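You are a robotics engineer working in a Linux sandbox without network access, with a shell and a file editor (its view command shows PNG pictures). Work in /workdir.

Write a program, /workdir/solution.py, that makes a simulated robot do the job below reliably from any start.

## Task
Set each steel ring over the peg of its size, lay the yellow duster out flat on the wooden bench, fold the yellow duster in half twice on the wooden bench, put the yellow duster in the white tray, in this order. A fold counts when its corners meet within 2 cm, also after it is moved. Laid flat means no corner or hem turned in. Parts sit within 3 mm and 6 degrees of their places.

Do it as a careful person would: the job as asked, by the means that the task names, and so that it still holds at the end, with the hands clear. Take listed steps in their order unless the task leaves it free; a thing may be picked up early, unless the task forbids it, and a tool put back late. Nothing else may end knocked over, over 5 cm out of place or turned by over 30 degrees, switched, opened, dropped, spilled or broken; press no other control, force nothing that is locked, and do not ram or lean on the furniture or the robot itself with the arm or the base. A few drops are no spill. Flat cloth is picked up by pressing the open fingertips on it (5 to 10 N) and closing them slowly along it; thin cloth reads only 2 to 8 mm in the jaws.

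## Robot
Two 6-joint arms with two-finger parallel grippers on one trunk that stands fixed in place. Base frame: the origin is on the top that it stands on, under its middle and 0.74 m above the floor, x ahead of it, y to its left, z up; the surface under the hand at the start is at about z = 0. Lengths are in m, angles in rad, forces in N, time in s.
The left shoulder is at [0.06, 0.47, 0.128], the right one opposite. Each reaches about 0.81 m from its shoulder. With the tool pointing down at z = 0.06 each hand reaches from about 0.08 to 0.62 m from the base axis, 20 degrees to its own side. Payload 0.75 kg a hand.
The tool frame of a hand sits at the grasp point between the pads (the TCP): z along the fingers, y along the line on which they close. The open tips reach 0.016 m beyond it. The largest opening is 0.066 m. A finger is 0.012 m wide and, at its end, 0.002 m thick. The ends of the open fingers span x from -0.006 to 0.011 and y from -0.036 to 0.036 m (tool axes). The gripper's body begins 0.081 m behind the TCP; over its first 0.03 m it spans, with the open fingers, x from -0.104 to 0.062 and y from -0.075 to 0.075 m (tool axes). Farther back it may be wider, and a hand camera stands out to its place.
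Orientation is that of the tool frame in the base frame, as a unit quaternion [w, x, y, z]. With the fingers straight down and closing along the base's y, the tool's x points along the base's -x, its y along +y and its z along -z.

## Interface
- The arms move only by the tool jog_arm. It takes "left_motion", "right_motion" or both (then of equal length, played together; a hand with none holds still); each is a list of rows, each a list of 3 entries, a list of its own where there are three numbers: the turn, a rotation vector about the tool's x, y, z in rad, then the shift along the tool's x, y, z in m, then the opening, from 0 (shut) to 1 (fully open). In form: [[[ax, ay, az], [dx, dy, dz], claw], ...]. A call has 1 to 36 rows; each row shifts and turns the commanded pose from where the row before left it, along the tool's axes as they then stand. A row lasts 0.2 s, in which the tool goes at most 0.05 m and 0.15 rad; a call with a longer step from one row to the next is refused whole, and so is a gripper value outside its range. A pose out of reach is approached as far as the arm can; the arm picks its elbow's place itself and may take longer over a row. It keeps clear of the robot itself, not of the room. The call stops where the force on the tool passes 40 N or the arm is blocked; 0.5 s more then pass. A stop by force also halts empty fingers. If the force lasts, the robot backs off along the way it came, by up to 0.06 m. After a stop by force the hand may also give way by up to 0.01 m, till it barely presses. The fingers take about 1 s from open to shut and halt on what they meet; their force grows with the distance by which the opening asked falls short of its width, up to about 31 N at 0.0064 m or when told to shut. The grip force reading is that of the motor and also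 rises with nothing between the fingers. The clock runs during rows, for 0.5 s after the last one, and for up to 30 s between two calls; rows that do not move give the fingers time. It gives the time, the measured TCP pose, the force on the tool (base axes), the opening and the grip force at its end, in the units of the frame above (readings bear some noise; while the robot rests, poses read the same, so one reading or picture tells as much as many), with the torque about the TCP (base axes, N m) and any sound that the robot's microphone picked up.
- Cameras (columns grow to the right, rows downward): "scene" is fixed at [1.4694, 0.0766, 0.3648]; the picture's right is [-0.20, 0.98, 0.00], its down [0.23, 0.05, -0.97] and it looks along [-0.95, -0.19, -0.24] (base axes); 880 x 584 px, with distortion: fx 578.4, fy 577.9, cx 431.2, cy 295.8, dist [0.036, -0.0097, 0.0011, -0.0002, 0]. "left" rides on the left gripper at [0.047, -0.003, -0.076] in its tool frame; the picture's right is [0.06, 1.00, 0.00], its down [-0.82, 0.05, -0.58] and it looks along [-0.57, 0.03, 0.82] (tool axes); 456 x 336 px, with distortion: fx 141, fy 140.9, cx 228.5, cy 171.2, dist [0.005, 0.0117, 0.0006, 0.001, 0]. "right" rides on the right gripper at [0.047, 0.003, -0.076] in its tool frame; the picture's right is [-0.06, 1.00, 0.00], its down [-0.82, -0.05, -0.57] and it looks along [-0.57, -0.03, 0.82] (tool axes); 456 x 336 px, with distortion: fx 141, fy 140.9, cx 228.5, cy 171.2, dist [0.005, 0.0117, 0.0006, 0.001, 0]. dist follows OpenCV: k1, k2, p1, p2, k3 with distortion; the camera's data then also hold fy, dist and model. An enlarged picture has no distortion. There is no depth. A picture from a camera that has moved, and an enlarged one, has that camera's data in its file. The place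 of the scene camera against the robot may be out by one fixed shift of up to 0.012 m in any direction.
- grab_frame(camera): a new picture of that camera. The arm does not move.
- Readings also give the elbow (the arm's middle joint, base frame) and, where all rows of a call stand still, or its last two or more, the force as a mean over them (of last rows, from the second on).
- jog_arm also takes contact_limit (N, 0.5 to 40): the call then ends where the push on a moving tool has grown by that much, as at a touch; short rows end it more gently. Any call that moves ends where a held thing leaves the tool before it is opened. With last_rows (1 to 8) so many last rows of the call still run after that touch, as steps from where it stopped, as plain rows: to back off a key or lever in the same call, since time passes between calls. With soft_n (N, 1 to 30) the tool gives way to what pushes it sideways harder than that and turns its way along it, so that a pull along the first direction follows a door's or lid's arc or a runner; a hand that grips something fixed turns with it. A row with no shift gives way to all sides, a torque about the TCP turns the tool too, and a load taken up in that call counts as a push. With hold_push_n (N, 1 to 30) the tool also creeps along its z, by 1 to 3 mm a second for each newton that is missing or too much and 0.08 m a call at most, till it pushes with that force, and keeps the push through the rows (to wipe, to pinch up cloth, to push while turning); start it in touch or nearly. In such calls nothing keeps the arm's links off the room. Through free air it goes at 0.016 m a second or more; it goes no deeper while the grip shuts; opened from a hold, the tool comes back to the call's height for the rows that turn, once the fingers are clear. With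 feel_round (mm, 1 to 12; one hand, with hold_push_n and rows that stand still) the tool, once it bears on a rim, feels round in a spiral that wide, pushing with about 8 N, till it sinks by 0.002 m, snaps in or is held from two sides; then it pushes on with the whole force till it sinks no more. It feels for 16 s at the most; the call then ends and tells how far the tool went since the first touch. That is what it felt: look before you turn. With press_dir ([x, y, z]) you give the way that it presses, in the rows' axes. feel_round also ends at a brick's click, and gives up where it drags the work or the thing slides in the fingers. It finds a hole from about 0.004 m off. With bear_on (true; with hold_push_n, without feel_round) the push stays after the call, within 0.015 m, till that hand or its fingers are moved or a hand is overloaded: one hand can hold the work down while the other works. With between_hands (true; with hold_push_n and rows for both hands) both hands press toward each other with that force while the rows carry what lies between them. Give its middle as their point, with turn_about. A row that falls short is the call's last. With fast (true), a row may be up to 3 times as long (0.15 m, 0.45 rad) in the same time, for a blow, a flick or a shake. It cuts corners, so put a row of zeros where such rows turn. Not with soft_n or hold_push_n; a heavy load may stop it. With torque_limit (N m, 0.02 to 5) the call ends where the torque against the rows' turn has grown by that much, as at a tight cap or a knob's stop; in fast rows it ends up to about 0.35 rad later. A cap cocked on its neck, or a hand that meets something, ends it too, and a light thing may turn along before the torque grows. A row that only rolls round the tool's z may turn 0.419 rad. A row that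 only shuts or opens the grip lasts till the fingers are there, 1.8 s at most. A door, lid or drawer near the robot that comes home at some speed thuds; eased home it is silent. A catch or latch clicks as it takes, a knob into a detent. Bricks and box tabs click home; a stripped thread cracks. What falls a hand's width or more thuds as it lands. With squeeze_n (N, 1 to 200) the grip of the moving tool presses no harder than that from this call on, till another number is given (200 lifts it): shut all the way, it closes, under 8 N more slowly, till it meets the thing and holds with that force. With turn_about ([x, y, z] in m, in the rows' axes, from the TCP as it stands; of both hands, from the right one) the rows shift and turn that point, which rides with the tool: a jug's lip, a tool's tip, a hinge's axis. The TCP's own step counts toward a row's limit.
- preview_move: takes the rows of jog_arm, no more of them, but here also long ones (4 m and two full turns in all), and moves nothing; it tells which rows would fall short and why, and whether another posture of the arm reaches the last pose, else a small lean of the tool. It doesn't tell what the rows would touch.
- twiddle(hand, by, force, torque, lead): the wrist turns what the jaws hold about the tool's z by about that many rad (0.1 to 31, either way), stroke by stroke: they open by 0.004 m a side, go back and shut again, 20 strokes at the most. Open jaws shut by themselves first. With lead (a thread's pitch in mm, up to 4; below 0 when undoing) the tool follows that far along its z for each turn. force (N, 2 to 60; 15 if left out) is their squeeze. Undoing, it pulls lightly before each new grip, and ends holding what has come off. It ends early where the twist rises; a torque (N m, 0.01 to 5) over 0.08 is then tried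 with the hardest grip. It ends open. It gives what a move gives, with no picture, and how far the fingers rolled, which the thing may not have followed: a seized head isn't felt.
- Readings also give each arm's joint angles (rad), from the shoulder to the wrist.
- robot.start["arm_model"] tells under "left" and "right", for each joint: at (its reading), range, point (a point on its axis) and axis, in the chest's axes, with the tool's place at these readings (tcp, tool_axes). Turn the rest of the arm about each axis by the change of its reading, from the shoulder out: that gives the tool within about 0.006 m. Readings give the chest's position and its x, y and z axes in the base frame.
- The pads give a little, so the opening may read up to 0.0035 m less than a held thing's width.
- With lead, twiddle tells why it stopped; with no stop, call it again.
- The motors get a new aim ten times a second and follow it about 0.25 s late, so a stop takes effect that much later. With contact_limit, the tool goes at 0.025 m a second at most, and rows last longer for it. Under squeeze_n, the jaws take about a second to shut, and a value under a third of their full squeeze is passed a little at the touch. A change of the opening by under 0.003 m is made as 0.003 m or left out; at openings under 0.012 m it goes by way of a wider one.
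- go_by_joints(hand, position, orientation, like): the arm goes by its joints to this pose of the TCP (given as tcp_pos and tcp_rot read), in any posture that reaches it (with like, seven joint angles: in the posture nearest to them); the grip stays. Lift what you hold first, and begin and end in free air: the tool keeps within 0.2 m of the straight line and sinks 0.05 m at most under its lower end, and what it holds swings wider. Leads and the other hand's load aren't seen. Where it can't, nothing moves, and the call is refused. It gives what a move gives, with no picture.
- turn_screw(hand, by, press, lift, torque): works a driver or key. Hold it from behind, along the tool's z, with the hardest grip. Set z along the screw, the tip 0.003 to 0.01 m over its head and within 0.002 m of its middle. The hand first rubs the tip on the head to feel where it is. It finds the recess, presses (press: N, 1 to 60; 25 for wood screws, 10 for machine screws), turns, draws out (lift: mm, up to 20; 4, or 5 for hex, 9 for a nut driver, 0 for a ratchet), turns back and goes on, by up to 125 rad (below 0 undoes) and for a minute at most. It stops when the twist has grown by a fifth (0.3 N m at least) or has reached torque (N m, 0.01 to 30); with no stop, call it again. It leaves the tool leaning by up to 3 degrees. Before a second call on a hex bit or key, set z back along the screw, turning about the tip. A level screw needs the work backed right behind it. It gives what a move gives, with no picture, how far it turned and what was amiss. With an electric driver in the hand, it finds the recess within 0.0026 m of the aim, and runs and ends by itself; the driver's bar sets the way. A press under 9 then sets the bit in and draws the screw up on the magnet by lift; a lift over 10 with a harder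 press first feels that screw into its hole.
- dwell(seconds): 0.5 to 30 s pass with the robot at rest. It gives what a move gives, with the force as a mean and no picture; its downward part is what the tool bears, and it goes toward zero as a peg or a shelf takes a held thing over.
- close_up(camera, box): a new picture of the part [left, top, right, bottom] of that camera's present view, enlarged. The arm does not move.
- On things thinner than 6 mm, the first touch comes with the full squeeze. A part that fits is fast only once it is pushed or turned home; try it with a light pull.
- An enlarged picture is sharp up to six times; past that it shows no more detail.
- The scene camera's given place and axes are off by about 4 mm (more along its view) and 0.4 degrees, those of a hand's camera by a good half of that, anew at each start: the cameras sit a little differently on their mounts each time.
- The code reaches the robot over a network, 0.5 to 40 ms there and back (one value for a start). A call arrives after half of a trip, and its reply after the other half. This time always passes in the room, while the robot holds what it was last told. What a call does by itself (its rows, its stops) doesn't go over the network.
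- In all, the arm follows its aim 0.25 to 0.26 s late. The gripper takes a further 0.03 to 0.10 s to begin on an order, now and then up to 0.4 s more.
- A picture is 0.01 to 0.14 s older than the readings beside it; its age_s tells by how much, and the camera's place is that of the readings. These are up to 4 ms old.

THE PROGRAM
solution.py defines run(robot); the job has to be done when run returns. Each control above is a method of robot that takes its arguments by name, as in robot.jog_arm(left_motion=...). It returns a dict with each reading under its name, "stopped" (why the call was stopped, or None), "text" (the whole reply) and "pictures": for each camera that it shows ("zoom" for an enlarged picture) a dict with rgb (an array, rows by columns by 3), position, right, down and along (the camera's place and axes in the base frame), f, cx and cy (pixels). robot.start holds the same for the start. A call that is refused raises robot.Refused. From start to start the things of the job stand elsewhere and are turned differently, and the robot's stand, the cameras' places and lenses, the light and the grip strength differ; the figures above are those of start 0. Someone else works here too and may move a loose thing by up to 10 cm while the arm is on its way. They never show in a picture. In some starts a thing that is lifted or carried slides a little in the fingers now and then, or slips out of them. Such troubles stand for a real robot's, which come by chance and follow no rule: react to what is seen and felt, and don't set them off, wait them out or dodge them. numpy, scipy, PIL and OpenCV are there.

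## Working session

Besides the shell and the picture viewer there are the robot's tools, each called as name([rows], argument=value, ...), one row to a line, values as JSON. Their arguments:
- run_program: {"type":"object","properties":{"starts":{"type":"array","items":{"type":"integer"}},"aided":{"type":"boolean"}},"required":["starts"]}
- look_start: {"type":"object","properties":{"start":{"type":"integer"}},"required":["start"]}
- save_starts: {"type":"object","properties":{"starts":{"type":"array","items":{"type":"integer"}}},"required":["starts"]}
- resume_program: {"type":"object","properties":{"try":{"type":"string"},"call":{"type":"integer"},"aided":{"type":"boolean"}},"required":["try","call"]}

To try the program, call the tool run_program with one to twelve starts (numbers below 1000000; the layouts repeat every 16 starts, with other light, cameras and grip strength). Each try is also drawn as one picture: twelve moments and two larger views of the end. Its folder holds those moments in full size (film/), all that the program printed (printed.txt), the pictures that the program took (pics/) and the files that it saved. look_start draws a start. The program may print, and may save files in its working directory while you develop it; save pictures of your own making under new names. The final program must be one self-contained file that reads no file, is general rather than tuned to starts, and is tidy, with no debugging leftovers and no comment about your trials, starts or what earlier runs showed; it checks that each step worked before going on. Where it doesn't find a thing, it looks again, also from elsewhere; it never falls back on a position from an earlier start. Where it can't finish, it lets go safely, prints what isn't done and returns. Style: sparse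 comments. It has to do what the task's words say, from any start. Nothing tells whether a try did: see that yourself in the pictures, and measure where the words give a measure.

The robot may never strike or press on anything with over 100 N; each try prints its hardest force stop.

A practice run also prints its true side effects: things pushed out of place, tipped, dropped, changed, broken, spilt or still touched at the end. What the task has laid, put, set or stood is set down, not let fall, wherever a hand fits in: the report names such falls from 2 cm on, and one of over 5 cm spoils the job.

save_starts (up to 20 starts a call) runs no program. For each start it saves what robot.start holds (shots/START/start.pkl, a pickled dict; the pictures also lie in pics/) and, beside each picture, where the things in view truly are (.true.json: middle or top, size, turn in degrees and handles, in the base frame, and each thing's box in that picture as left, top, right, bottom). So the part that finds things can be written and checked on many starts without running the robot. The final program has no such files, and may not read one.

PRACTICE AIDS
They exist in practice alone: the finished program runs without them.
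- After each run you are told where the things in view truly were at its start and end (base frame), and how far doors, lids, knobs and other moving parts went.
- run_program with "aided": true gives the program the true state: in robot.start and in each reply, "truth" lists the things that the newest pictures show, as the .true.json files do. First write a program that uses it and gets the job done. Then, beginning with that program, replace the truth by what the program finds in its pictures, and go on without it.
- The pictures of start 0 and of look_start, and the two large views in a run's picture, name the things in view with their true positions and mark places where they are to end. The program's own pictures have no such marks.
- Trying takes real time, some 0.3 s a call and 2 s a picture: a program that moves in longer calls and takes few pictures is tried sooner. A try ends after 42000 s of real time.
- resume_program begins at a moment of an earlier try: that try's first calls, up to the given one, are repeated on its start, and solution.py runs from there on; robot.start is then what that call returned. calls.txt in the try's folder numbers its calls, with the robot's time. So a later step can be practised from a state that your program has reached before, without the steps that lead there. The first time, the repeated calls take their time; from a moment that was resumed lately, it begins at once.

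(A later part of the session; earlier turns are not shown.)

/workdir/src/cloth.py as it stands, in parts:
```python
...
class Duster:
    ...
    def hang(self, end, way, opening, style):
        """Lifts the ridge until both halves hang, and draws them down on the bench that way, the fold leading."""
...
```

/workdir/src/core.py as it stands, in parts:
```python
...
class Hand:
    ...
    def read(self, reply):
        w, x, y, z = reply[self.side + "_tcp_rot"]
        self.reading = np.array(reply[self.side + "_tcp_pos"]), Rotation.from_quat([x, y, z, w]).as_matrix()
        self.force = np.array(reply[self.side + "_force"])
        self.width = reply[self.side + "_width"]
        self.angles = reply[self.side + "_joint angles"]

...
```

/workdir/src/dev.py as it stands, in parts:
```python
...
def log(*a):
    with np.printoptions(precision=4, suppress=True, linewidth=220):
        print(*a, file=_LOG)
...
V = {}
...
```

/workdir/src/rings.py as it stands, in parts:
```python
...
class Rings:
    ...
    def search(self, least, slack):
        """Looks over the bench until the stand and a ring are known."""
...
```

```bash
cd /workdir && cat > exp/ridge4.py <<'E'
import re,sys,numpy as np
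np.set_printoptions(linewidth=200)
for d in sys.argv[1:]:
    L=open(d+'/log.txt').read().split('\n'); V={}
    for i,l in enumerate(L):
        if l.startswith('V '): V=eval(l[2:])
        if l.startswith('DUSTER'): last=np.array(eval(re.search(r'own (\[\[.*?\]\])',l)[1]))
        if l.startswith('RIDGE fold2'):
            m=re.match(r'RIDGE (\w+) (\S+) along (\[.*?\]) across (\[.*?\]) gap (\d+) M (\[.*?\])',l); al,ac=np.array(eval(m[3])),np.array(eval(m[4]))
            if m[2]=='before' or m[2].startswith('try'): b=(al,ac,m[6],m[2]); o=np.lexsort((last[:,2],np.sign(ac))); continue
            if m[2]=='tried': print('     ',b[3],(ac-b[1])[o],end=''); continue
            if m[2]=='mid': mid=(ac-b[1])[o]; continue
            P=[re.search(r'off (\[.*?\]) roll (\S+) tilt (\S+) F (\S+) w (\S+)',x).groups() for x in L[i:i+14] if x.startswith('PINCH')]
            print('\n'+d.split('start')[-1],'o',V['open2'],'z',last[o,2],'ac',b[1][o],'mid',mid,'d',(ac-b[1])[o],' | '.join(f'{p[1]} F{p[3]} w{p[4]}' for p in P), b[2])
E
python3 exp/ridge4.py runs/027_start* | grep -v '^$'; cat src/sheet.py
```

```text
112 o 0.052 z [1 8 1 5] ac [-152 -145  140  148] mid [ 11  12 -12 -12] d [ 12  20 -26 -31] -12/18 F9.4 w2.4 | -5/19 F8.4 w1.6 [-0.12, -0.08, 0.08]
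      try_0.04_8 [13 14  3  3]      try_-0.02_8 [ -1  -2 -13 -12]      try_0.02_8 [  9   9  -7 -10]      try_0.0_8 [  9  10 -10  -9]
113 o 0.052 z [1 8 1 2] ac [-151 -143  142  145] mid [10 10  1  1] d [ 23  24  -7 -10] -10/40 F8.6 w2.8 | -6/44 F8.3 w2.5 [-0.08, 0.01, 0.08]
114 o 0.06 z [1 1 2 4] ac [-144 -153  143  136] mid [ 10  10 -13 -11] d [ 29  27 -18 -25] -6/18 F8.9 w8.7 | -8/19 F8.3 w2.7 [-0.07, 0.0, 0.01]
115 o 0.06 z [1 6 1 2] ac [-155 -143  141  145] mid [10 11  1  1] d [ 25  34 -19 -22] -14/41 F10.3 w2.7 | -11/42 F9.1 w2.7 [-0.15, 0.01, -0.03]
      try_0.04_8 [12 12  3  2]      try_-0.02_8 [  3   2 -10 -11]      try_0.02_8 [11 13 -5 -9]      try_0.0_8 [ 11  11 -11 -11]      try_0.06_8 [12 12  3  2]      try_0.02_4 [11 10 -7 -7]      try_0.02_12 [  8   9 -11 -10]
115 o 0.06 z [2 7 1 2] ac [-141 -118  133  143] mid [11 10 -1 -2] d [ 26  25 -14 -19] -11/42 F8.8 w3.0 | -8/42 F10.0 w2.7 [-0.08, -0.05, 0.06]
116 o 0.052 z [1 1 1 2] ac [-150 -145  148  149] mid [ 13  12 -12 -12] d [ 30  33 -27 -28] -5/18 F8.5 w2.9 | -4/19 F8.1 w3.4 [0.05, 0.03, 0.03]
      try_0.0_8 [  9   9 -10  -9]      try_0.02_8 [ 10  10  -9 -10]      try_-0.02_8 [  1   1 -11 -11]      try_0.04_8 [11 10  1  0]
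118 o 0.06 z [1 1 1 1] ac [-149 -138  148  142] mid [ 10   9 -10 -10] d [ 21  25 -19 -18] -5/18 F9.6 w9.0 | -7/19 F8.9 w2.2 [-0.06, 0.09, 0.01]
119 o 0.06 z [1 2 1 3] ac [-149 -148  144  141] mid [11 13  1  2] d [ 23  24  -1 -12] 0/41 F9.3 w1.9 | -5/42 F8.9 w8.7 [-0.13, 0.03, 0.02]
      try_0.04_8 [11 12 -2 -2]      try_-0.02_8 [  4   2 -11 -12]      try_0.02_8 [ 10   9 -11 -11]      try_0.0_8 [ 10   9 -11 -11]      try_0.06_8 [ 9 11 -3 -3]      try_0.02_4 [10 11 -8 -7]      try_0.02_12 [  8   7 -10 -11]
119 o 0.06 z [ 6 23  1  2] ac [-141 -119  149  130] mid [10 12 -4 -4] d [ 32  19 -13 -14] -7/42 F8.9 w5.0 | -6/42 F10.3 w2.5 [-0.09, 0.0, 0.05]
      try_0.0_8 [  6   7 -14 -12]      try_0.02_8 [ 13  12  -9 -11]      try_-0.02_8 [ -4  -5 -10 -11]      try_0.04_8 [14 12  2  1]
120 o 0.052 z [1 5 1 7] ac [-150 -139  142  141] mid [  9   9 -12 -11] d [ 17  22 -17 -19] -7/18 F9.7 w9.8 | -4/19 F9.8 w7.6 [-0.12, -0.03, 0.04]
121 o 0.052 z [ 1  4  1 15] ac [-147 -146  149  140] mid [11 11  3  2] d [ 18  20   1 -11] -7/45 F8.1 w2.0 | 2/35 F8.1 w1.9 [0.02, -0.01, -0.01]
121 o 0.052 z [ 2 13  1  6] ac [-147 -139  146  149] mid [11 10 -1 -1] d [ 27  40 -23 -20] -7/44 F9.9 w2.6 | -8/38 F8.7 w1.7 [-0.05, -0.01, 0.02]
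123 o 0.06 z [2 2 1 2] ac [-152 -144  144  137] mid [ 8  9 -4 -4] d [ 20  26 -23 -12] -6/18 F9.0 w2.8 | -4/19 F9.3 w7.8 [-0.12, -0.03, 0.0]
123 o 0.06 z [3 5 1 2] ac [-150 -153  140  145] mid [13 12 -4 -1] d [ 26  26 -19 -11] -7/18 F8.6 w9.6 | -7/19 F9.2 w9.0 [-0.15, -0.01, -0.05]
126 o 0.06 z [1 1 4 5] ac [-153 -145  140  148] mid [10 10  1  1] d [ 25  25  -7 -13] -14/41 F9.8 w2.2 | -8/42 F8.1 w8.3 [-0.12, -0.01, 0.03]


SIDE = 0.289
TRAY = 0.11
RIM = 0.022
BLUR = 1.3
INSET = 0.02


def angle_between(a, b):
    """The turn about z that takes a to b, from 0 to a full turn."""
    return np.arctan2(np.cross(a, b)[..., 2], (a * b).sum(-1)) % (2 * np.pi)


def swept(outline):
    return np.cross(outline, np.roll(outline, -1, 0))[:, 2].sum() / 2


def colours(view, centre, half):
    """Places round a point with their yellowness, warmth and light as against the bench's wood."""
    places, logs, valid = view.plan(centre, half)
    hue, red = yellowness(logs), logs[..., 0] - logs[..., 1]
    wood = valid & (red > 0.08) & (abs(hue) < 0.22)
    measures = np.stack([hue, logs[..., 0] - logs[..., 2], logs.mean(2)])
    usual = np.median(measures[:, wood], 1) if wood.sum() > 200 else np.array([0.0, 0.6, 4.8])
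    shown = view.inside(view.project(places))
    yellow = shown & (hue - usual[0] > 0.18) & (red > -0.08) & (logs.max(2) > np.where(valid, 3.9, 4.5))
    plain = shown & (measures[1] - usual[1] > -0.15) & (measures[2] - usual[2] > -0.35)
    return (places, valid | yellow | plain, yellow, *(measures - usual[:, None, None]))


class Corner:
    """A place on the duster's outline: its tip, the two edges that leave it, and how unlike a bare corner it is."""

    def __init__(self, tip, edges, flaw=0.0):
        self.tip, self.edges, self.flaw = at(tip, 0.0), np.array(edges), flaw
        self.inward = unit(self.edges.sum(0))

    def beside(self, way, distance):
        """The place that far along the edge which runs most nearly that way."""
        along = self.edges[(self.edges @ way).argmax()]
        inward = unit(self.inward - along * (self.inward @ along))
        return Corner(self.tip + along * distance, [inward, inward], self.flaw) if distance else self


class Sheet:
    """The duster as one picture shows it from above."""

    def __init__(self, view, centre, half, z=0.002):
        self.view, self.z = view, z
        self.places, valid, yellow, hue, warmth, light = colours(view, at(centre, z), half)
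        self.cloth = cv2.morphologyEx(yellow.astype(np.uint8), cv2.MORPH_OPEN, np.ones((3, 3)))
        contours = cv2.findContours(self.cloth, cv2.RETR_EXTERNAL, cv2.CHAIN_APPROX_NONE)[0]
        contour = max(contours, key=cv2.contourArea, default=None)
        if contour is None or cv2.contourArea(contour) * GRID ** 2 < 0.0008:
            raise Trouble("the duster is not to be seen")
        points = gaussian_filter1d(self.places[contour[::-1, 0, 1], contour[::-1, 0, 0]] * [1, 1, 0], 1, axis=0, mode="wrap")
        points = np.r_[points, points[:1]]
        run = np.r_[0, np.cumsum(norm(np.diff(points, axis=0)))]
        outline = np.stack([np.interp(np.arange(0, run[-1], 0.001), run, column) for column in points.T], 1)
        outline = outline[::int(np.sign(swept(outline)))]
        inward = np.cross(UP, unit(np.roll(outline, -4, 0) - np.roll(outline, 4, 0)))
        self.outline = outline + inward * (BLUR * view.pixel(centre) - GRID / 2)
        self.area = swept(self.outline) / SIDE ** 2
        self.middle = (outline.min(0) + outline.max(0)) / 2
        self.hidden = cv2.dilate(np.pad(~valid[1:-1, 1:-1], 1, constant_values=True).astype(np.uint8), np.ones((7, 7)))
        self.whole = self.value(self.hidden, self.outline).mean() < 0.02
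        self.foreign = valid & ((hue < -0.3) | (warmth < -0.33)) & ~yellow
        smooth = cv2.GaussianBlur(light, (0, 0), 1.0)
        self.rough = np.hypot(*np.gradient(smooth)) * cv2.erode(self.cloth, np.ones((7, 7)))
        fine, coarse = (angle_between(*(np.roll(self.outline, way * span, 0) - self.outline for way in (-1, 1))) for span in (20, 40))
        sharp = -1.5 * fine - coarse
        found = (sharp == maximum_filter(sharp, 51, mode="wrap")) & ((fine < 2.25) | (coarse < 2.35))
        self.corners = [self.corner(index) for index in np.flatnonzero(found & (self.value(self.hidden, self.outline) == 0))]

    def value(self, image, points):
        cells = np.clip(np.round((points - self.places[0, 0]) / GRID).astype(int), 0, len(image) - 1)
        return image[cells[..., 0], cells[..., 1]]

    def corner(self, index):
        tip = self.outline[index]
        sides = [self.outline[(index + way * np.arange(6, 36)) % len(self.outline)] for way in (1, -1)]
        edges = np.array([unit(side[-10:].mean(0) - side[:10].mean(0)) for side in sides])
        crook = max(np.ptp(np.cross(side, edge)[:, 2]) for side, edge in zip(sides, edges))
        meeting = np.linalg.lstsq(np.cross(UP, edges)[:, :2], [np.cross(UP, edge) @ side.mean(0) for side, edge in zip(sides, edges)], rcond=0.1)[0]
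        blunt = norm(meeting - tip[:2])
        corner = Corner(meeting if blunt < 0.005 else tip, edges)
        inside = tip + np.mgrid[0.004:0.03:0.002, 0.004:0.03:0.002].T @ edges
        outside = tip - 0.011 * corner.inward + np.r_[0.004 * ROUND, 0.009 * ROUND]
        corner.parts = np.array([abs(angle_between(*edges) - np.pi / 2) / 0.3, crook / 0.004, min(2.0, max(0.0, blunt - 0.003) / 0.004),
                                 min(3.0, np.percentile(self.value(self.rough, inside), 95) / 0.03),
                                 4 * min(1.0, 4 * self.value(self.foreign, outside).mean()), 6 * self.value(self.cloth, outside).mean()])
        corner.flaw = corner.parts.sum()
        return corner

    def deepest(self, ground):
        """The place farthest inside the outline, on ground as low as can be."""
        depths = cv2.distanceTransform(self.cloth, cv2.DIST_L2, 5) * GRID
        place = self.places.reshape(-1, 3)[(depths / (1 + 400 * ground(self.places))).argmax()]
        return at(place, ground(place))

    def near(self, point, reach):
        """The best corner within reach of the point, if there is one."""
        close = [corner for corner in self.corners if norm(corner.tip - point) < reach]
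        return min(close, key=lambda corner: corner.flaw + 4 * norm(corner.tip - point) / reach, default=None)

    def beside(self, corner, way, distance):
        """The place on the outline that far from a corner, along the edge which runs most nearly that way."""
        place = corner.beside(way, distance)
        along = np.cross(UP, place.inward)
        depths, runs = (self.outline - place.tip) @ place.inward, (self.outline - place.tip) @ along
        near = (abs(runs) < distance - 0.012) & (abs(depths) < 0.02) & (self.value(self.hidden, self.outline) == 0)
        close = near & (abs(runs) < 0.008)
        if close.sum() < 8:
            return place
        inward = unit(place.inward - np.clip(np.polyfit(runs[near], depths[near], 1)[0], -0.15, 0.15) * along)
        return Corner(place.tip + depths[close].min() * place.inward, [inward, inward], corner.flaw)

    def square(self, guess):
        """The place near a guess where two straight edges would meet; its flaw is how many millimetres the tip falls short."""
        tip, shown = guess.tip, self.outline[self.value(self.hidden, self.outline) == 0]
        for band in (0.03, 0.015, 0.008):
            for along, aside in (guess.edges, guess.edges[::-1]):
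                runs, depths = (shown - tip) @ along, (shown - tip) @ aside
                near = (abs(runs - 0.05) < 0.025) & (abs(depths) < band)
                if near.sum() < 15:
                    return None
                tip = tip + np.median(depths[near]) * aside
        return Corner(tip, guess.edges, 1000 * min((shown[norm(shown - tip) < 0.06] - tip) @ guess.inward, default=0.06))

    def squared(self):
        return [self.square(corner) or corner for corner in self.frame()]

    def hem(self, side):
        """How far the outline lies inside one of the four sides, from near one end of it to near the other."""
        first, second = np.roll(self.squared(), -side)[:2]
        along = unit(second.tip - first.tip)
        runs, depths = (self.outline - first.tip) @ along, (self.outline - first.tip) @ np.cross(UP, along)
        return np.array([min(depths[abs(runs - run) < 0.004], default=0.0) for run in np.linspace(0.03, norm(second.tip - first.tip) - 0.03, 21)])

    def frame(self):
        """The corners of the rectangle round it: near right, far right, far left, near left."""
        box = np.c_[cv2.boxPoints(cv2.minAreaRect(self.outline[:, :2].astype(np.float32))), np.zeros(4)]
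        box = box[np.argsort([heading(point - box.mean(0)) for point in box])]
        return [Corner(box[i], unit(box[[i - 3, i - 1]] - box[i]), 99.0) for i in range(4)]


def halving(sheet, corners, side, depth=INSET):
    """The place that far inside the middle of the right, far, left or near side."""
    first, second = corners[side].tip, corners[side - 3].tip
    return (first + second) / 2 + (depth + sheet.hem(side)[10]) * np.cross(UP, unit(second - first))


def sides(corners):
    """Lengths of the right, far, left and near side."""
    tips = np.array([corner.tip for corner in corners])
    return norm(np.roll(tips, -1, 0) - tips)


def find_tray(view, centre, half):
    """[x, y, z, yaw] of the white square with the tray's size that stands out best from the wood."""
    places, valid, yellow, hue, warmth, light = colours(view, at(centre, RIM), half)
    white = (valid & (warmth < -0.28) & (light > -0.15))[::3, ::3].astype(np.float32)
    wood = (valid & ~yellow & (warmth > -0.2))[::3, ::3].astype(np.float32)
    offsets = np.mgrid[-42:43, -42:43].transpose(1, 2, 0) * 3 * GRID
    trials = []
    for yaw in np.radians(np.arange(-45, 45, 5)):
        out = abs(offsets @ turn(yaw * UP)[:2, :2]).max(-1) - TRAY
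        inner, outer = (out < 0) & (out > -0.03), (out > 0.003) & (out < 0.018)
        score = sum(cv2.filter2D(image, -1, (mask / mask.sum()).astype(np.float32), borderType=cv2.BORDER_CONSTANT)
                    for image, mask in ((white - wood, inner), (0.5 * wood - white, outer)))
        trials.append((score.max(), yaw, places[::3, ::3].reshape(-1, 3)[score.argmax()]))
    score, yaw, place = max(trials, key=lambda trial: trial[0])
    log('   tray', round(float(score), 2), place, round(np.degrees(yaw)))  # dev
    return np.r_[at(place, 0.0), yaw] if score > 0.75 else None
```

```bash
cd /workdir && cat > exp/ridge5.py <<'E'
import re,sys,numpy as np
np.set_printoptions(linewidth=220,precision=0,suppress=True)
own=lambda l: np.array(eval(re.search(r'own (\[\[.*?\]\])',l)[1]))
for d in sys.argv[1:]:
    L=open(d+'/log.txt').read().split('\n'); V={}
    for i,l in enumerate(L):
        if l.startswith('V '): V=eval(l[2:])
        if l.startswith('DUSTER sheet'): last=own(l)
        if l.startswith('PINCH fold2 left'): w=l.split()[-2]
        if l.startswith('PINCH fold2 right'): w2=l.split()[-2]
        if l.startswith('DUSTER hang fold2'): hang=own(l)
        if l.startswith('DUSTER down fold2'):
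            dn=own(l); o=np.lexsort((last[:,2],last[:,1]>last[:,1].mean()))
            f=lambda a:' '.join('%4d'%v for v in a)
            print(d.split('start')[-1],V.get('bias2'),w,w2,'| hang x',f(hang[o,0]-hang[:,0].mean()),'y',f(hang[o,1]-hang[:,1].mean()),'z',f(hang[o,2]),'| down x',f(dn[o,0]-dn[:,0].mean()),'y',f(dn[o,1]-dn[:,1].mean()))
E
echo "order: right-end bottom, right-end top, left-end bottom, left-end top"; python3 exp/ridge5.py runs/026_start* runs/027_start*;  python3 exp/util.py 6 316 '(hang|down) fold2' runs/027_start11[23568] runs/027_start12[36]
```

```text
order: right-end bottom, right-end top, left-end bottom, left-end top
100 None 3.0 6.2 | hang x    7    0   -8    1 y   -1   -4   -1    7 z   60   33   35   36 | down x    1    1   -6    3 y    8   -9   -4    5
100 None 1.8 3.0 | hang x   16  -13  -38   35 y  -24   -2   27   -1 z   27    1    1   20 | down x   14  -11  -39   35 y   -1    0   -3    4
101 None 2.6 2.2 | hang x   -8   18   -4   -6 y  -10   -5    6    9 z   40   63   35   50 | down x  -11   16   -4   -1 y   -9    3   -6   11
103 None 2.1 1.6 | hang x   -9   12    5   -9 y    0  -18    4   13 z   46   53   37   40 | down x  -17    6    4    6 y    2   -9   -4   11
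104 None 2.0 2.6 | hang x   48  -38  -38   27 y  -16   -1   15    2 z   42    1    1   42 | down x   37  -25  -35   24 y   11  -27  -26   42
104 None 2.9 2.4 | hang x   -8   12    0   -5 y  -12  -16    6   21 z   30   50   29   38 | down x   -7   13    2   -8 y  -10    4   -9   14
105 None 2.7 7.4 | hang x   -2   -7    5    4 y   -5  -19   12   12 z   23   42   30   25 | down x   -4   -9   11    2 y  -14    0   11    1
106 None 2.0 2.0 | hang x  -42   85  -97   54 y   -3  -27   38   -6 z    1   26    1   25 | down x  -41   94 -112   59 y  -24   15   -7   16
109 None 2.0 2.6 | hang x  -36   31   -6   11 y  -21  -15   22   13 z    1   44   15   42 | down x  -20   25   -6    1 y  -21    5   -7   23
96 None 2.5 2.0 | hang x   -6    0    0    5 y   -2  -26    4   24 z   42   43   37   58 | down x   -5   -2   -1   10 y   -6   -8   -6   20
97 None 2.1 2.3 | hang x  -21   33   31  -43 y  -11   -8   10   10 z    1   43   36    1 | down x  -19   27   38  -46 y  -33    6   22    5
97 None 1.8 1.8 | hang x  -88   79   63  -55 y  -16  -24  -15   55 z    1   46   40    2 | down x -111   91   69  -48 y  -39   11   20    8
98 None 2.2 2.8 | hang x    8    0    0   -9 y   -5   -6    7    4 z   43   37   32   47 | down x    7    0    0   -6 y   -8   -8   -3   19
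99 None 3.1 1.7 | hang x    6  -14    5    3 y    2  -10    3    5 z   19   28   40   22 | down x    7  -18    7    2 y   -6   -9   19   -4
99 None 2.7 2.0 | hang x   19   -2   -5  -11 y  -11   -8   -1   20 z   47   22   21   30 | down x   11   -2   -4   -5 y    6   -8   -4    6
112 0.02 2.4 1.6 | hang x  -10  -10    7   13 y    0  -11    5    6 z   16   45   54   55 | down x  -19    7    3    9 y   29  -23   -5   -1
113 0.045 2.8 2.5 | hang x   -6    6    0   -1 y    3  -12    2    7 z   30   52   31   35 | down x  -10   -1    6    4 y    3  -21    6   12
114 0.02 8.7 2.7 | hang x   24    4  -27    0 y  -18   -9   14   13 z   37   18   18   46 | down x   38   -8  -36    5 y  -31   17   24  -10
115 0.045 2.7 2.7 | hang x    3    1   -5    1 y    0  -30    5   26 z   27   51   37   37 | down x   -2    7   -3   -1 y    5  -22    6   11
115 0.045 3.0 2.7 | hang x   15    9   -2  -22 y  -10  -11    8   13 z   45   68   42   38 | down x   13   -3    2  -12 y    4  -34   10   19
116 0.02 2.9 3.4 | hang x   -3   -9    1   10 y   -2   -1   -1    4 z   33   48   49   56 | down x   -6    0    0    6 y   12  -10    0   -2
118 0.02 9.0 2.2 | hang x  -17   33   12  -27 y  -15    4    7    2 z    1   47   26    1 | down x  -13   25   14  -26 y   15  -35    0   19
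119 0.045 1.9 8.7 | hang x  -43   61  -54   35 y  -69   43  -15   41 z    1   31    1   33 | down x  -46   88 -100   58 y    2  -26   47  -23
119 0.045 5.0 2.5 | hang x   20    0   -9  -11 y   -9  -10    6   13 z   48   33   22   54 | down x    7   -2   -2   -1 y  -13    6   16  -10
120 0.02 9.8 7.6 | hang x  -21   70 -109   59 y  -71   11   15   45 z    1   42    1   29 | down x  -27   67 -110   70 y   -9  -42   53    0
121 0.045 2.0 1.9 | hang x  -46   89 -112   68 y  -74    9   -1   65 z    1   36    1   40 | down x  -46   98 -120   67 y  -65    8   47   10
121 0.045 2.6 1.7 | hang x    6   -1   -6    0 y   -1  -22    0   22 z   33   55   40   38 | down x    8  -23    5    8 y   13  -44   11   18
123 0.02 2.8 7.8 | hang x    9    0    3  -13 y   -9   -6   10    5 z   33   53   39   29 | down x    6   12   -3  -16 y    8  -26    6   12
123 0.02 9.6 9.0 | hang x  -95   59   63  -28 y  -64   26   28   10 z    8   29   45    2 | down x -100   87   74  -62 y  -23  -18  -19   60
126 0.045 2.2 8.3 | hang x   14   12  -17   -9 y  -11  -10    6   15 z   30   40   33   38 | down x    7   10  -10   -6 y    0  -17    8    8
```

View /tmp/a.png

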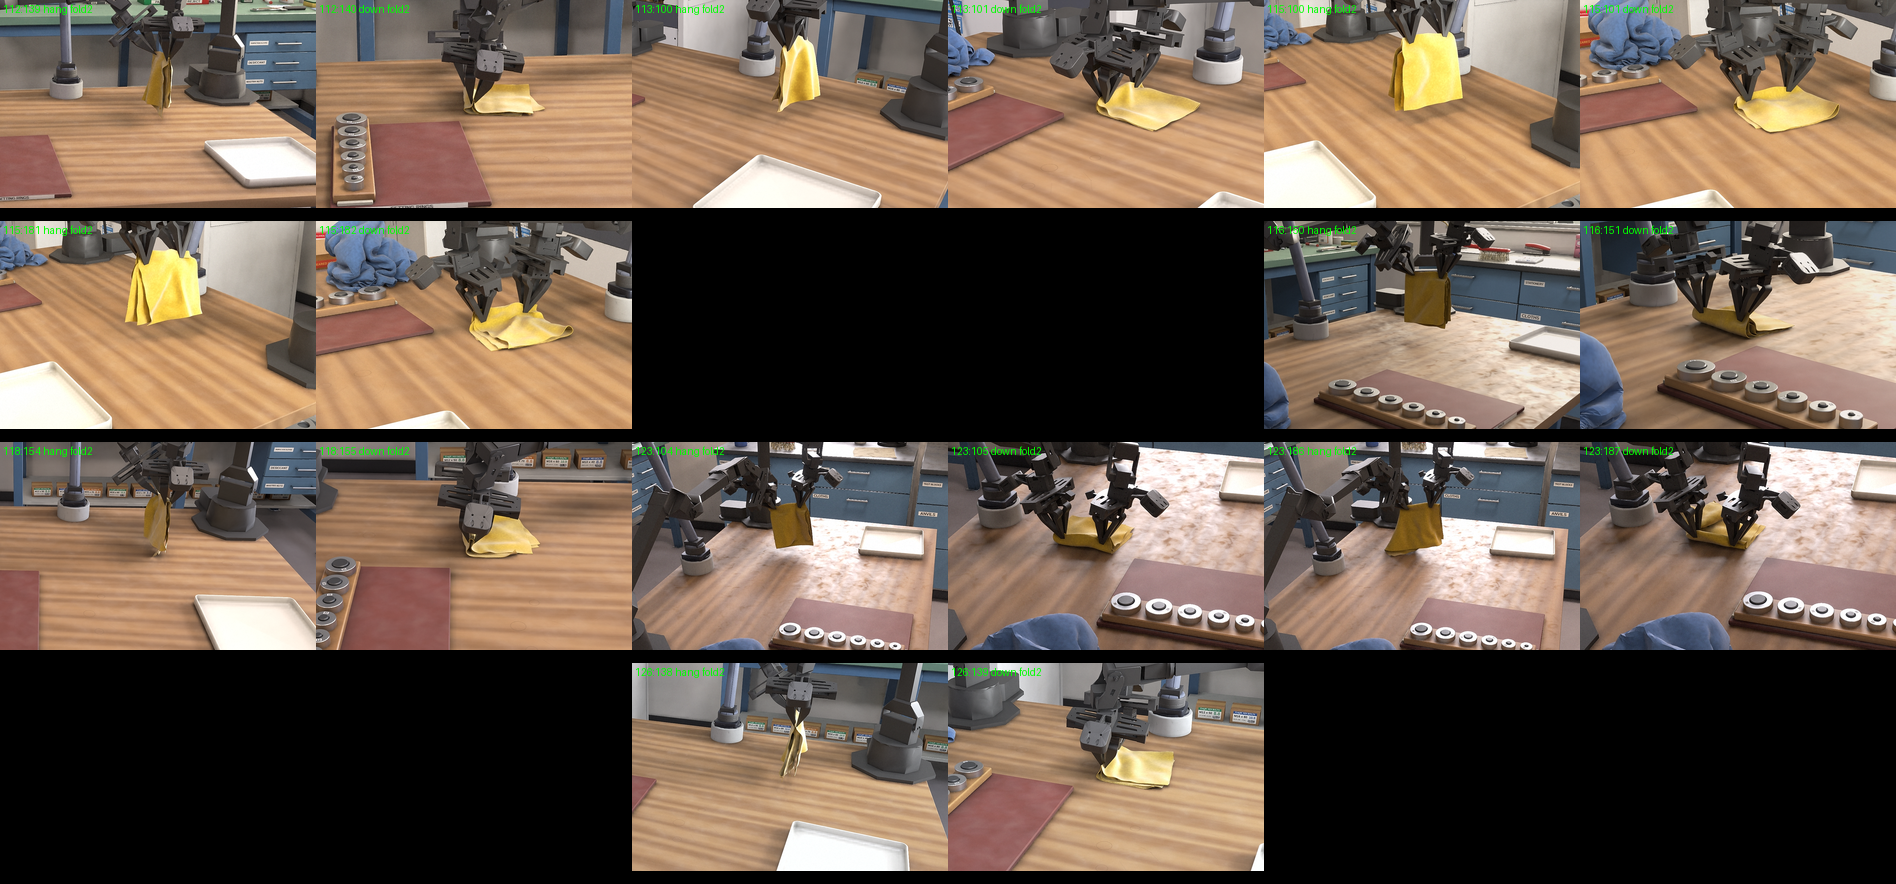

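```bash
cd /workdir; cat exp/stow.py; python3 exp/stow.py runs/026_start* | cut -c1-250; grep -n "def stow" -A32 src/cloth_v5.py; grep -n "def second_fold" -B32 -A40 src/cloth_v3.py
```

```text
import re,sys,numpy as np
np.set_printoptions(linewidth=200)
sp=lambda c:int(np.linalg.norm((c[:,None]-c)[...,:2],axis=2).max())
for d in sys.argv[1:]:
    L=open(d+'/log.txt').read().split('\n'); V={}; on=False; out=[]
    for i,l in enumerate(L):
        if l.startswith('V '): V=eval(l[2:])
        if l.startswith('SHEET'):
            was=on; on='folds 2' in l
            if on and not was: out=[d.split('start')[-1],str(V['stow']),V['down2'],V['down3']]
        if on and l.startswith('DUSTER'):
            c=np.array(eval(re.search(r'own (\[\[.*?\]\])',l)[1])); out.append(f'{l.split()[1]}:{sp(c)}')
        if on and l.startswith('PINCH stow'): out.append('w'+l.split()[-2])
        if on and 'corners from tips' in l: out.append('up:%d'%sp(np.array(eval(l[l.index('['):]))))
        if on and l.startswith('DONE'): print(*out); on=False
100 (0.034, 0.01, 0.005) topple long sheet:16 w2.6 up:23 hang:23 down:25 sheet:24
101 (0.04, 0.02, 0.004) topple plain sheet:30 w2.2 up:32 hang:32 down:33 sheet:33
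103 (0.034, 0.01, 0.005) topple long sheet:27 w1.6 up:29 w2.8 up:50 hang:52 down:58 sheet:57
104 (0.04, 0.02, 0.004) plain plain sheet:26 w2.7 up:34 hang:35 down:34 sheet:33
105 (0.04, 0.02, 0.004) topple topple sheet:28 w9.0 up:28 hang:30 down:34 sheet:32
109 (0.04, 0.02, 0.004) plain long sheet:53 w1.7 up:63 hang:63 down:70 sheet:69
96 (0.034, 0.01, 0.005) plain long sheet:30 w1.5 up:28 w2.2 up:42 hang:41 down:50 sheet:48
97 (0.034, 0.01, 0.005) plain plain sheet:85 w1.8 up:85 hang:85 down:80 sheet:79
98 (0.04, 0.02, 0.004) topple plain sheet:29 w2.5 up:38 hang:37 down:37 sheet:37
99 (0.04, 0.02, 0.004) plain topple sheet:38 w2.4 up:30 hang:29 down:36 sheet:37
486:    def stow(self, sheet):
487-        """Tows the packet by its last fold along the bench and over the tray's rim."""
488-        hand = self.body.left
489-        self.see_tray()
490-        DEV['step'] = 'stow'  # dev
491-        for opening, depth, step in (V['stow'], (0.044, 0.038, 0.0027), (0.048, 0.042, 0.002)):
492-            frame = sheet.squared()
493-            spot, forward = halving(sheet, frame, 2, 0.0), unit(frame[2].tip - frame[3].tip)
494-            self.bring(hand, hand.pose(spot, heading(forward), spot=eye(0.26, 0.1), give=BOTH), 0.1, grip=JAW, hold=1)
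495-            DEV['tag'] = 'take stow'  # dev
496-            close = Sheet(self.body.picture(hand, spot, 1.7), spot, 0.22, 0.005)
497-            place = Corner(halving(close, close.squared(), 2, 0.0), 2 * [np.cross(forward, UP)])
498-            self.pinch({hand: place}, {hand: forward}, opening, depth, step, 5.0)
499-            if hand.width > 2 * HOLDS:
500-                break
501-        else:
502-            raise Trouble("the duster cannot be pinched there")
503-        way = level(self.tray[3] + np.pi / 2 * np.round((hand.bearing(self.tray) - self.tray[3]) / (np.pi / 2)))
504-        path = [at(hand.tips, 0.03)] + [at(self.tray[:3] + run * way, z + self.floor[hand])
505-                                        for run, z in ((-0.33, 0.03), (-0.22, 0.035), (-0.15, 0.06), (-0.08, 0.06), (0.025, 0.04))]
506-        tail, legs = at(hand.tips, 0.0) - 0.08 * np.cross(UP, forward), []
507-        for first, last in zip(path, path[1:]):
508-            for point in np.linspace(first, last, int(norm(last - first) / 0.02) + 2)[1:]:
509-                tail = at(point, 0.0) + 0.08 * unit(tail - at(point, 0.0))
510-                legs.append({hand: tips_at(hand, point, heading(point - tail) - np.pi / 2)})
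511-        self.follow(legs[:10], speed=0.11); dev_hang(self.body); legs = legs[10:]  # dev
512-        self.follow(legs, speed=0.11)
513-        self.set_down({hand: tips_at(hand, at(self.tray[:3] + 0.045 * way, 0.008), heading(way) - np.pi / 2)}, {hand: way}, V['down3'])
514-        self.spot = self.tray[:3]
353-        """Hangs the duster between the hands and draws it down on the bench toward the robot."""
354-        def both(x, z, share, tilt):
355-            return {hand: tips_at(hand, (x, self.lane + hand.sign * width / 2, z), np.interp(share, (0, 1), yaws[hand]),
356-                                  tilt * abs(np.sin(yaws[hand][0]))) for hand in yaws}
357-
358-        knee = NEAR + length - 0.047
359-        middle = np.mean([hand.tips[0] for hand in yaws])
360-        self.follow([both((middle + 0.35) / 2, 0.16, 0, 0.3), both(knee + 0.03, length + 0.06, 0, 0.7),
361-                     both(knee + 0.17, length + 0.055, 0, 0.9)], hold=1)
362-        dev_hang(self.body)  # dev
363-        self.follow([both(knee + 0.18, length + 0.024, 0, 0.9), both(knee, length - 0.037, 0.15, 0.7),
364-                     both((knee + NEAR) / 2 + 0.01, length / 2, 0.55, 0.4), both(NEAR + 0.025, 0.035, 1, 0.1)], speed=0.15)
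365-
366-    def lay_out(self, hem):
367-        """Lays the duster out from two corners that were seen that far apart."""
368-        left, right = self.body.hands
369-        inset = sum(self.depth.values()) / np.sqrt(2)
370-        width = min(SIDE - 0.002, hem + 0.055) - inset
371-        self.drape(width, SIDE - 0.007, {left: (-1.15, -2.3), right: (1.15, 2.3)})
372-        corners = {hand: Corner((NEAR, self.lane + hand.sign * (width + inset) / 2), [AHEAD, -hand.sign * LEFT]) for hand in (left, right)}
373-        self.set_down(corners, {left: -LEFT, right: LEFT}, 0.0, V['wipe0'])
374-        self.spot = np.array([NEAR + SIDE / 2, self.lane, 0.0])
375-        DEV['lays'] += 1; V.update(dict(area=0.92, side=0.26, flaw=5.5) if DEV['lays'] >= 3 else {})  # dev
376-
377-    def first_fold(self, corners):
378-        left, right = self.body.hands
379-        hem, apart = unit(corners[2].tip - corners[1].tip), V['apart'] * UP
380-        DEV['step'] = 'fold1'  # dev
381-        self.fold({left: corners[2], right: corners[1]}, {left: corners[3], right: corners[0]},
382-                  {left: apart - hem, right: apart + hem}, 0.033, V['aside'])
383-        self.spot = np.average([corner.tip for corner in corners], 0, [3, 1, 1, 3])
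384-
385:    def second_fold(self, corners):
386-        hand = self.body.left
387-        DEV['step'] = 'fold2'  # dev
388-        self.fold({hand: corners[3]}, {hand: corners[0]}, {hand: unit(corners[2].tip - corners[3].tip)}, V['second'], V['aside2'])
389-        self.spot = np.average([corner.tip for corner in corners], 0, [3, 3, 1, 1])
390-
391-    def fold(self, corners, targets, forward, opening, aside):
392-        """Takes the hem beside {hand: corner} over to that beside {hand: target}, which it keeps in sight."""
393-        layers = 2 ** self.folds
394-        self.take(corners, forward, opening, layers, aside)
395-        starts = {hand: (hand.tips, hand.aim[3]) for hand in corners}
396-        ends = {hand: target.beside(forward[hand], aside) for hand, target in targets.items()}
397-
398-        def arc(share, z):
399-            poses = {}
400-            for hand, (start, yaw) in starts.items():
401-                point = start + (ends[hand].tip + self.depth[hand] * ends[hand].inward - start) * share
402-                poses[hand] = tips_at(hand, at(point, z), yaw + wrap(across(hand, ends[hand], forward[hand]) - yaw) * share, forward[hand][2])
403-            return poses
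404-
405-        for legs, reach in ((((0.2, 0.112), (0.43, 0.135), (0.64, 0.115)), 0.04), (((0.82, 0.075), (0.92, 0.052)), 0.012)):
406-            self.follow([arc(*leg) for leg in legs], speed=0.14, hold=1)
407-            for hand, target in targets.items():
408-                DEV['tag'] = f"mid {DEV['step']}"  # dev
409-                with suppress(Trouble):
410-                    view = self.body.picture(hand, (target.tip + ends[hand].tip) / 2, 1.8)
411-                    sheet = Sheet(view, ends[hand].tip, 0.12, 0.0015 * layers)
412-                    seen = sheet.near(target.tip, reach)
413-                    dev_tip(hand, target, seen)  # dev
414-                    if seen and seen.flaw < 6 and seen.inward @ target.inward > 0.8:
415-                        targets[hand] = Corner(seen.tip, target.edges)
416-                        ends[hand] = sheet.beside(targets[hand], forward[hand], aside)
417-                        log('   end', (ends[hand].tip - targets[hand].beside(forward[hand], aside).tip) * 1000, np.degrees(heading(ends[hand].inward)).round())  # dev
418-        self.set_down(ends, forward, 0.002 * layers, V['wipe1'] if layers == 1 else V['wipe2'])
419-        self.folds, self.smoothed = self.folds + 1, 0
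420-
421-    def in_tray(self, points, margin):
422-        if self.tray is None:
423-            return np.zeros(len(points), bool)
424-        return abs((points - self.tray[:3]) @ turn(self.tray[3] * UP)).max(1) < TRAY + margin
425-
```

```bash
cd /workdir && cat src/core.py
```

```text
from contextlib import contextmanager, suppress
from itertools import permutations

import cv2
import numpy as np
from scipy.ndimage import gaussian_filter1d, maximum_filter
from scipy.optimize import least_squares
from scipy.spatial.transform import Rotation

UP = np.array([0.0, 0.0, 1.0])
DOWN = np.diag([-1.0, 1.0, -1.0])
TIP = 0.016
JAW = 0.066
TILT, ROLL, BOTH = (1, 0), (0, 1), (1, 1)
UPPER_ARM, FOREARM, WRIST = 0.306, 0.3, 0.2
# Expected errors of an arm: six joint offsets, its base's shift, its camera's turn and shift.
ARM_ERRORS = np.r_[[0.011] * 3, [0.035] * 3, [0.004] * 3, [0.005] * 3, [0.002] * 3]
# How far each joint rests from its command: by its load, and to either side by its friction.
SAG = np.array([0.0, 0.018, 0.003, 0.0, 0.004, 0.002])
PLAY = np.array([0.007, 0.022, 0.025, 0.02, 0.014, 0.013])
# Balls that cover a gripper: their places in tool axes and their radii.
BULK = np.array([[0, 0.022, -0.015, 0.025], [0, -0.022, -0.015, 0.025], [0, 0.038, -0.085, 0.038], [0, -0.038, -0.085, 0.038],
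                 [0.025, 0, -0.09, 0.038], [-0.07, 0, -0.1, 0.036], [0, 0, -0.15, 0.05]])


class Trouble(Exception):
    """A step could not be done."""


def turn(vector):
    return Rotation.from_rotvec(vector).as_matrix()


def turn_of(matrix):
    return Rotation.from_matrix(matrix).as_rotvec()


def norm(v):
    return np.linalg.norm(v, axis=-1)


def unit(v):
    return v / np.maximum(norm(v), 1e-9)[..., None]


def limited(v, length):
    return v * length / max(length, norm(v))


def wrap(angle):
    return (angle + np.pi) % (2 * np.pi) - np.pi


def heading(v):
    return np.arctan2(v[1], v[0])


def level(angle):
    return np.array([np.cos(angle), np.sin(angle), 0.0])


def at(point, z):
    return np.array([point[0], point[1], z])


def moved(pose, shift):
    return np.r_[pose[:3] + shift, pose[3:]]


def axes_of(pose):
    """Tool axes of a pose [x, y, z, yaw, tilt, roll]; tilt points the fingers ahead."""
    return Rotation.from_euler("ZYX", [pose[3], -pose[4], pose[5]]).as_matrix() @ DOWN


def eye(distance, angle=0.09):
    """A point in the hand camera's clear view, in tool axes."""
    return np.array([0.047 - distance * np.sin(angle), 0.0, distance * np.cos(angle) - 0.076])


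def room(ours, theirs):
    return (norm(ours[:, None, :3] - theirs[:, :3]) - ours[:, None, 3] - theirs[:, 3]).min()


class Hand:
    """One arm. Poses are true ones; `errors` ties them to what the motors read."""

    def __init__(self, side, start):
        self.side = side
        self.sign = 1 if side == "left" else -1
        self.shoulder = np.array(start["chest position"]) + start["arm_model"][side]["point"][1]
        self.errors = np.zeros(len(ARM_ERRORS))
        self.read(start)
        self.sent = self.reading
        self.home = [*self.angles[:6], 0.0]
        self.adrift = False
        self.grip = 1.0
        self.lens = start["pictures"][side]
        pos, rot = self.reading
        axes = np.c_[self.lens["right"], self.lens["down"], self.lens["along"]]
        self.mount = (self.lens["position"] - pos) @ rot, Rotation.from_matrix(rot.T @ axes).as_matrix()

    def read(self, reply):
        w, x, y, z = reply[self.side + "_tcp_rot"]
        self.reading = np.array(reply[self.side + "_tcp_pos"]), Rotation.from_quat([x, y, z, w]).as_matrix()
        self.force = np.array(reply[self.side + "_force"])
        self.width = reply[self.side + "_width"]
        self.angles = reply[self.side + "_joint angles"]

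    def joints(self, pos, rot):
        """Points and axes of the six joints."""
        wrist = pos - WRIST * rot[:, 2]
        span = wrist - self.shoulder
        side = level(heading(span) + np.pi / 2)
        lift = np.arccos(min(1.0, (UPPER_ARM ** 2 + span @ span - FOREARM ** 2) / (2 * UPPER_ARM * norm(span))))
        elbow = self.shoulder + UPPER_ARM * turn(-lift * side) @ unit(span)
        fore = unit(wrist - elbow)
        return (np.array([self.shoulder, self.shoulder, elbow, wrist, wrist, wrist]),
                np.array([UP, side, side, fore, unit(np.cross(fore, rot[:, 2])), rot[:, 2]]))

    def true(self, pos, rot):
        points, axes = self.joints(pos, rot)
        shifted = pos
        for point, axis, offset in zip(points[::-1], axes[::-1], self.errors[5::-1]):
            swing = turn(axis * offset)
            shifted, rot = point + swing @ (shifted - point), swing @ rot
        return shifted + self.errors[6:9], rot

    def as_read(self, pose):
        wanted = axes_of(pose)
        pos, rot = pose[:3], wanted
        for _ in range(3):
            true_pos, true_rot = self.true(pos, rot)
            pos, rot = pos + pose[:3] - true_pos, wanted @ true_rot.T @ rot
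        return pos, rot

    def pose_of(self, reading):
        pos, rot = self.true(*reading)
        yaw, pitch, roll = Rotation.from_matrix(rot @ DOWN).as_euler("ZYX")
        return np.r_[pos, self.bearing(pos) + wrap(yaw - self.bearing(pos)), -pitch, roll]

    @property
    def now(self):
        return self.pose_of(self.reading)

    @property
    def aim(self):
        return self.pose_of(self.sent)

    @property
    def tips(self):
        pos, rot = self.true(*self.reading)
        return pos + TIP * rot[:, 2]

    @property
    def rest(self):
        return self.pose(np.array([0.3, 0.33 * self.sign, 0.23]))

    def camera(self, reading):
        pos, rot = self.true(*reading)
        return pos + rot @ (self.mount[0] + self.errors[12:]), rot @ turn(self.errors[9:12]) @ self.mount[1]

    def bearing(self, point):
        return heading(np.asarray(point)[:2] - self.shoulder[:2])

    def reaches(self, pose, spare=0.012):
        pos, rot = self.as_read(pose)
        points, axes = self.joints(pos, rot)
        return (norm(points[3] - self.shoulder) < UPPER_ARM + FOREARM - spare
                and points[2, 2] - self.shoulder[2] > 0.048 + spare
                and axes[3] @ axes[5] > np.cos(2.19 - 6 * spare))

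    def pose(self, point, yaw=None, tilt=0.0, spot=(0.0, 0.0, 0.0), spare=0.012, roll=0.0, give=TILT):
        """A pose with the tool's spot at the point, which gives in tilt or roll as far as the reach needs."""
        bearing = self.bearing(point)
        yaw = bearing if yaw is None else bearing + wrap(yaw - bearing)
        way = unit(level(bearing - yaw)[:2] * give)
        for extra in np.arange(0, 1.3, 0.04):
            pose = np.r_[point, yaw, np.array([tilt, roll]) + extra * way]
            pose[:3] -= axes_of(pose) @ spot
            if self.reaches(pose, spare):
                return pose
        raise Trouble(f"the {self.side} hand does not reach {np.round(point, 2)}")

    def balls(self, pose):
        """[x, y, z, radius] of balls that cover the gripper and the forearm."""
        rot = axes_of(pose)
        elbow, wrist = self.joints(pose[:3], rot)[0][2:4]
        return np.r_[np.c_[pose[:3] + BULK[:, :3] @ rot.T, BULK[:, 3]], np.c_[np.linspace(wrist, elbow, 6), np.full(6, 0.05)]]

    def rates(self, pose):
        """Change of the pose with each joint."""
        points, axes = self.joints(*self.as_read(pose))
        angles = np.c_[UP, -level(pose[3] + np.pi / 2), -axes_of(pose)[:, 0]]
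        return np.r_[np.cross(axes, pose[:3] - points).T, np.linalg.solve(angles, axes.T)]

    def row(self, pose, grip):
        """The row from the commanded pose to this one, drawn in where it lies beyond the arm's length."""
        last_pos, last_rot = self.sent
        pos, rot = self.as_read(pose)
        span = pos - WRIST * rot[:, 2] - self.shoulder
        furthest = np.sqrt(max(0.01, (UPPER_ARM + FOREARM - 0.0015) ** 2 - span[2] ** 2))
        pos = pos - max(0.0, norm(span[:2]) - furthest) * level(heading(span))
        swing, step = limited(turn_of(last_rot.T @ rot), 0.149), limited((pos - last_pos) @ last_rot, 0.0495)
        self.sent, self.grip = (last_pos + last_rot @ step, last_rot @ turn(swing)), float(grip)
        return [swing.tolist(), step.tolist(), self.grip]


class Body:
    """Moves the hands, keeps track of their commanded poses and takes their pictures."""

    def __init__(self, robot):
        self.robot = robot
        self.left = Hand("left", robot.start)
        self.right = Hand("right", robot.start)
        self.hands = (self.left, self.right)
        self.stopped = False

    def other(self, hand):
        return self.right if hand is self.left else self.left

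    def note(self, reply):
        for hand in self.hands:
            hand.read(reply)
        return reply

    def play(self, tracks, **options):
        """Runs {hand: [(pose, grip), ...]}, a row an entry. False if it did not run as asked."""
        for first in range(0, len(next(iter(tracks.values()))), 36):
            rows = {hand.side + "_motion": [hand.row(*step) for step in track[first:first + 36]]
                    for hand, track in tracks.items()}
            try:
                reply = self.note(self.robot.jog_arm(**rows, **options))
            except self.robot.Refused as refusal:
                for hand in tracks:
                    hand.sent, hand.adrift = hand.reading, True
                raise Trouble(f"a move was refused: {refusal}") from None
            dev_note(self, reply, rows, options)  # dev
            self.stopped = bool(reply["stopped"])
            if self.stopped or "out of reach" in reply["text"]:
                lost = [hand for hand in tracks if self.stopped or norm((hand.now - hand.aim)[:3]) > 0.03]
                for hand in tracks:
                    hand.adrift = True
                    hand.sent = hand.reading if hand in lost else hand.sent
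                if lost:
                    return False
        return True

    def anchor(self, hand, pose, like):
        """Goes by the joints, which also makes the arm's commanded pose known again after a stop."""
        pos, rot = hand.as_read(pose)
        orientation = np.roll(Rotation.from_matrix(rot).as_quat(), 1).tolist()
        with suppress(self.robot.Refused):
            reply = self.note(self.robot.go_by_joints(hand=hand.side, position=pos.tolist(), orientation=orientation, like=like))
            hand.sent, hand.adrift = (pos, rot), False
            dev_note(self, reply)  # dev

    def move(self, goals, speed=0.22, grip=None, hold=0, **options):
        """Moves {hand: pose or list of poses} together on straight legs."""
        paths = {hand: np.vstack([hand.aim, poses]) for hand, poses in goals.items()}
        tracks = {hand: [] for hand in goals}
        for leg in range(1, len(next(iter(paths.values())))):
            steps = [path[leg] - path[leg - 1] for path in paths.values()]
            rows = int(max(max(norm(step[:3]) / (0.2 * speed), norm(step[3:]) / 0.125) for step in steps)) + 1
            for hand, path in paths.items():
                opening = hand.grip if grip is None else min(1.0, grip / JAW)
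                tracks[hand] += [(pose, opening) for pose in np.linspace(path[leg - 1], path[leg], rows + 1)[1:]]
        return self.play({hand: track + track[-1:] * hold for hand, track in tracks.items()}, **options)

    def shift(self, hand, shift, **options):
        return self.move({hand: moved(hand.aim, shift)}, **options)

    def rise(self, hand, z):
        """Goes straight up until the readings show the height."""
        for _ in range(3):
            if hand.now[2] < z:
                self.shift(hand, (z + 0.015 - hand.now[2]) * UP, speed=0.1)

    def turns(self, legs):
        """Who goes when: both hands at once, or one after the other where that leaves them more room."""
        if len(legs) == 1:
            return [legs]
        left, right = ([hand.balls(pose) for pose in np.linspace(*legs[hand][:2], 9)] for hand in self.hands)
        rooms = np.array([[room(ours, theirs) for theirs in right] for ours in left])
        orders = [(rooms.diagonal().min() + 0.005, [self.hands]),
                  (min(rooms[:, 0].min(), rooms[-1].min()), [[self.left], [self.right]]),
                  (min(rooms[0].min(), rooms[:, -1].min()), [[self.right], [self.left]])]
        if orders[0][0] < 0.03: log('   rooms', [round(o[0] * 1000) for o in orders])  # dev
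        return max(orders, key=lambda order: min(order[0], 0.03))[1]

    def travel(self, goals, height=0.09, **options):
        """Goes to {hand: pose} at no less than the height, and makes up for a stop on the way."""
        def raised(pose):
            return moved(pose, max(0.0, height - pose[2]) * UP)

        for _ in range(3):
            for hand in goals:
                if abs(hand.angles[4]) > 2.3 or hand.angles[5] < 0:
                    log('UNWIND', hand.side, hand.angles)  # dev
                    self.anchor(hand, hand.pose(at(hand.shoulder + 0.4 * level(hand.bearing(hand.now)), 0.24)), hand.home)
            legs = {hand: [raised(hand.aim), raised(goal), goal] for hand, goal in goals.items()}
            for hands in self.turns(legs):
                if not self.move({hand: legs[hand] for hand in hands}, **options):
                    break
            if all(norm((hand.now - goal)[:3]) < 0.03 for hand, goal in goals.items()):
                for hand, goal in goals.items():
                    if hand.adrift and goal[2] > 0.085:
                        self.anchor(hand, goal, hand.angles)
                return
            for hand in goals:
                hand.sent, hand.adrift = hand.reading, True
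        raise Trouble("an arm is held up")

    def alone(self, hand, goal, height, **options):
        """Travels with one hand while the other gets out of the way."""
        other = self.other(hand)
        if other.sign * other.aim[1] > 0.3:
            self.travel({hand: goal}, height, **options)
        elif hand.width < hand.grip * JAW + 0.005:
            self.travel({other: other.rest, hand: goal}, height, **options)
        else:
            self.travel({other: other.rest})
            self.travel({hand: goal}, height, **options)

    def ease(self, goals, tolerance, **options):
        """Comes down on {hand: pose} with each joint's friction taken up the way that a further descent needs."""
        leads, backs = {}, {}
        for hand, goal in goals.items():
            rates = hand.rates(goal)
            sinking = np.linalg.solve(rates, [0, 0, -1, 0, 0, 0])
            ways = np.where(sinking < -0.1, -1.0, 1.0)
            leads[hand] = rates @ (ways * PLAY - SAG)
            backs[hand] = -rates @ (2.4 * ways * PLAY + 0.006 * sinking)
        for _ in range(3):
            self.move({hand: [goal + leads[hand] + share * backs[hand] for share in (1.2, 0.25)]
                       for hand, goal in goals.items()}, speed=0.14, **options)
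            self.move({hand: goal + hand.aim - hand.now for hand, goal in goals.items()}, speed=0.05)
            leads = {hand: hand.aim - hand.now for hand in goals}
            for hand, goal in goals.items(): log('   ease', (hand.now - goal) * 1000)  # dev
            if all(norm((hand.now - goal)[:3] * [1, 1, 0.3]) < tolerance for hand, goal in goals.items()):
                return True
        return False

    def picture(self, hand, point, zoom):
        """An enlarged picture from the hand's camera, centred on the point as far as it can be."""
        pos, rot = hand.camera(hand.reading)
        local = (point - pos) @ rot
        size = np.array(hand.lens["rgb"].shape[1::-1])
        middle = hand.lens["f"] * local[:2] / max(local[2], 0.01) + [hand.lens["cx"], hand.lens["cy"]]
        corner = np.clip(middle - size / zoom / 2, 0, size - size / zoom)
        box = np.r_[corner, corner + size / zoom].astype(int).tolist()
        reply = self.robot.close_up(camera=hand.side, box=box)
        dev_pic(reply, hand.side, box, self)  # dev
        return View(reply["pictures"]["zoom"], hand)
```

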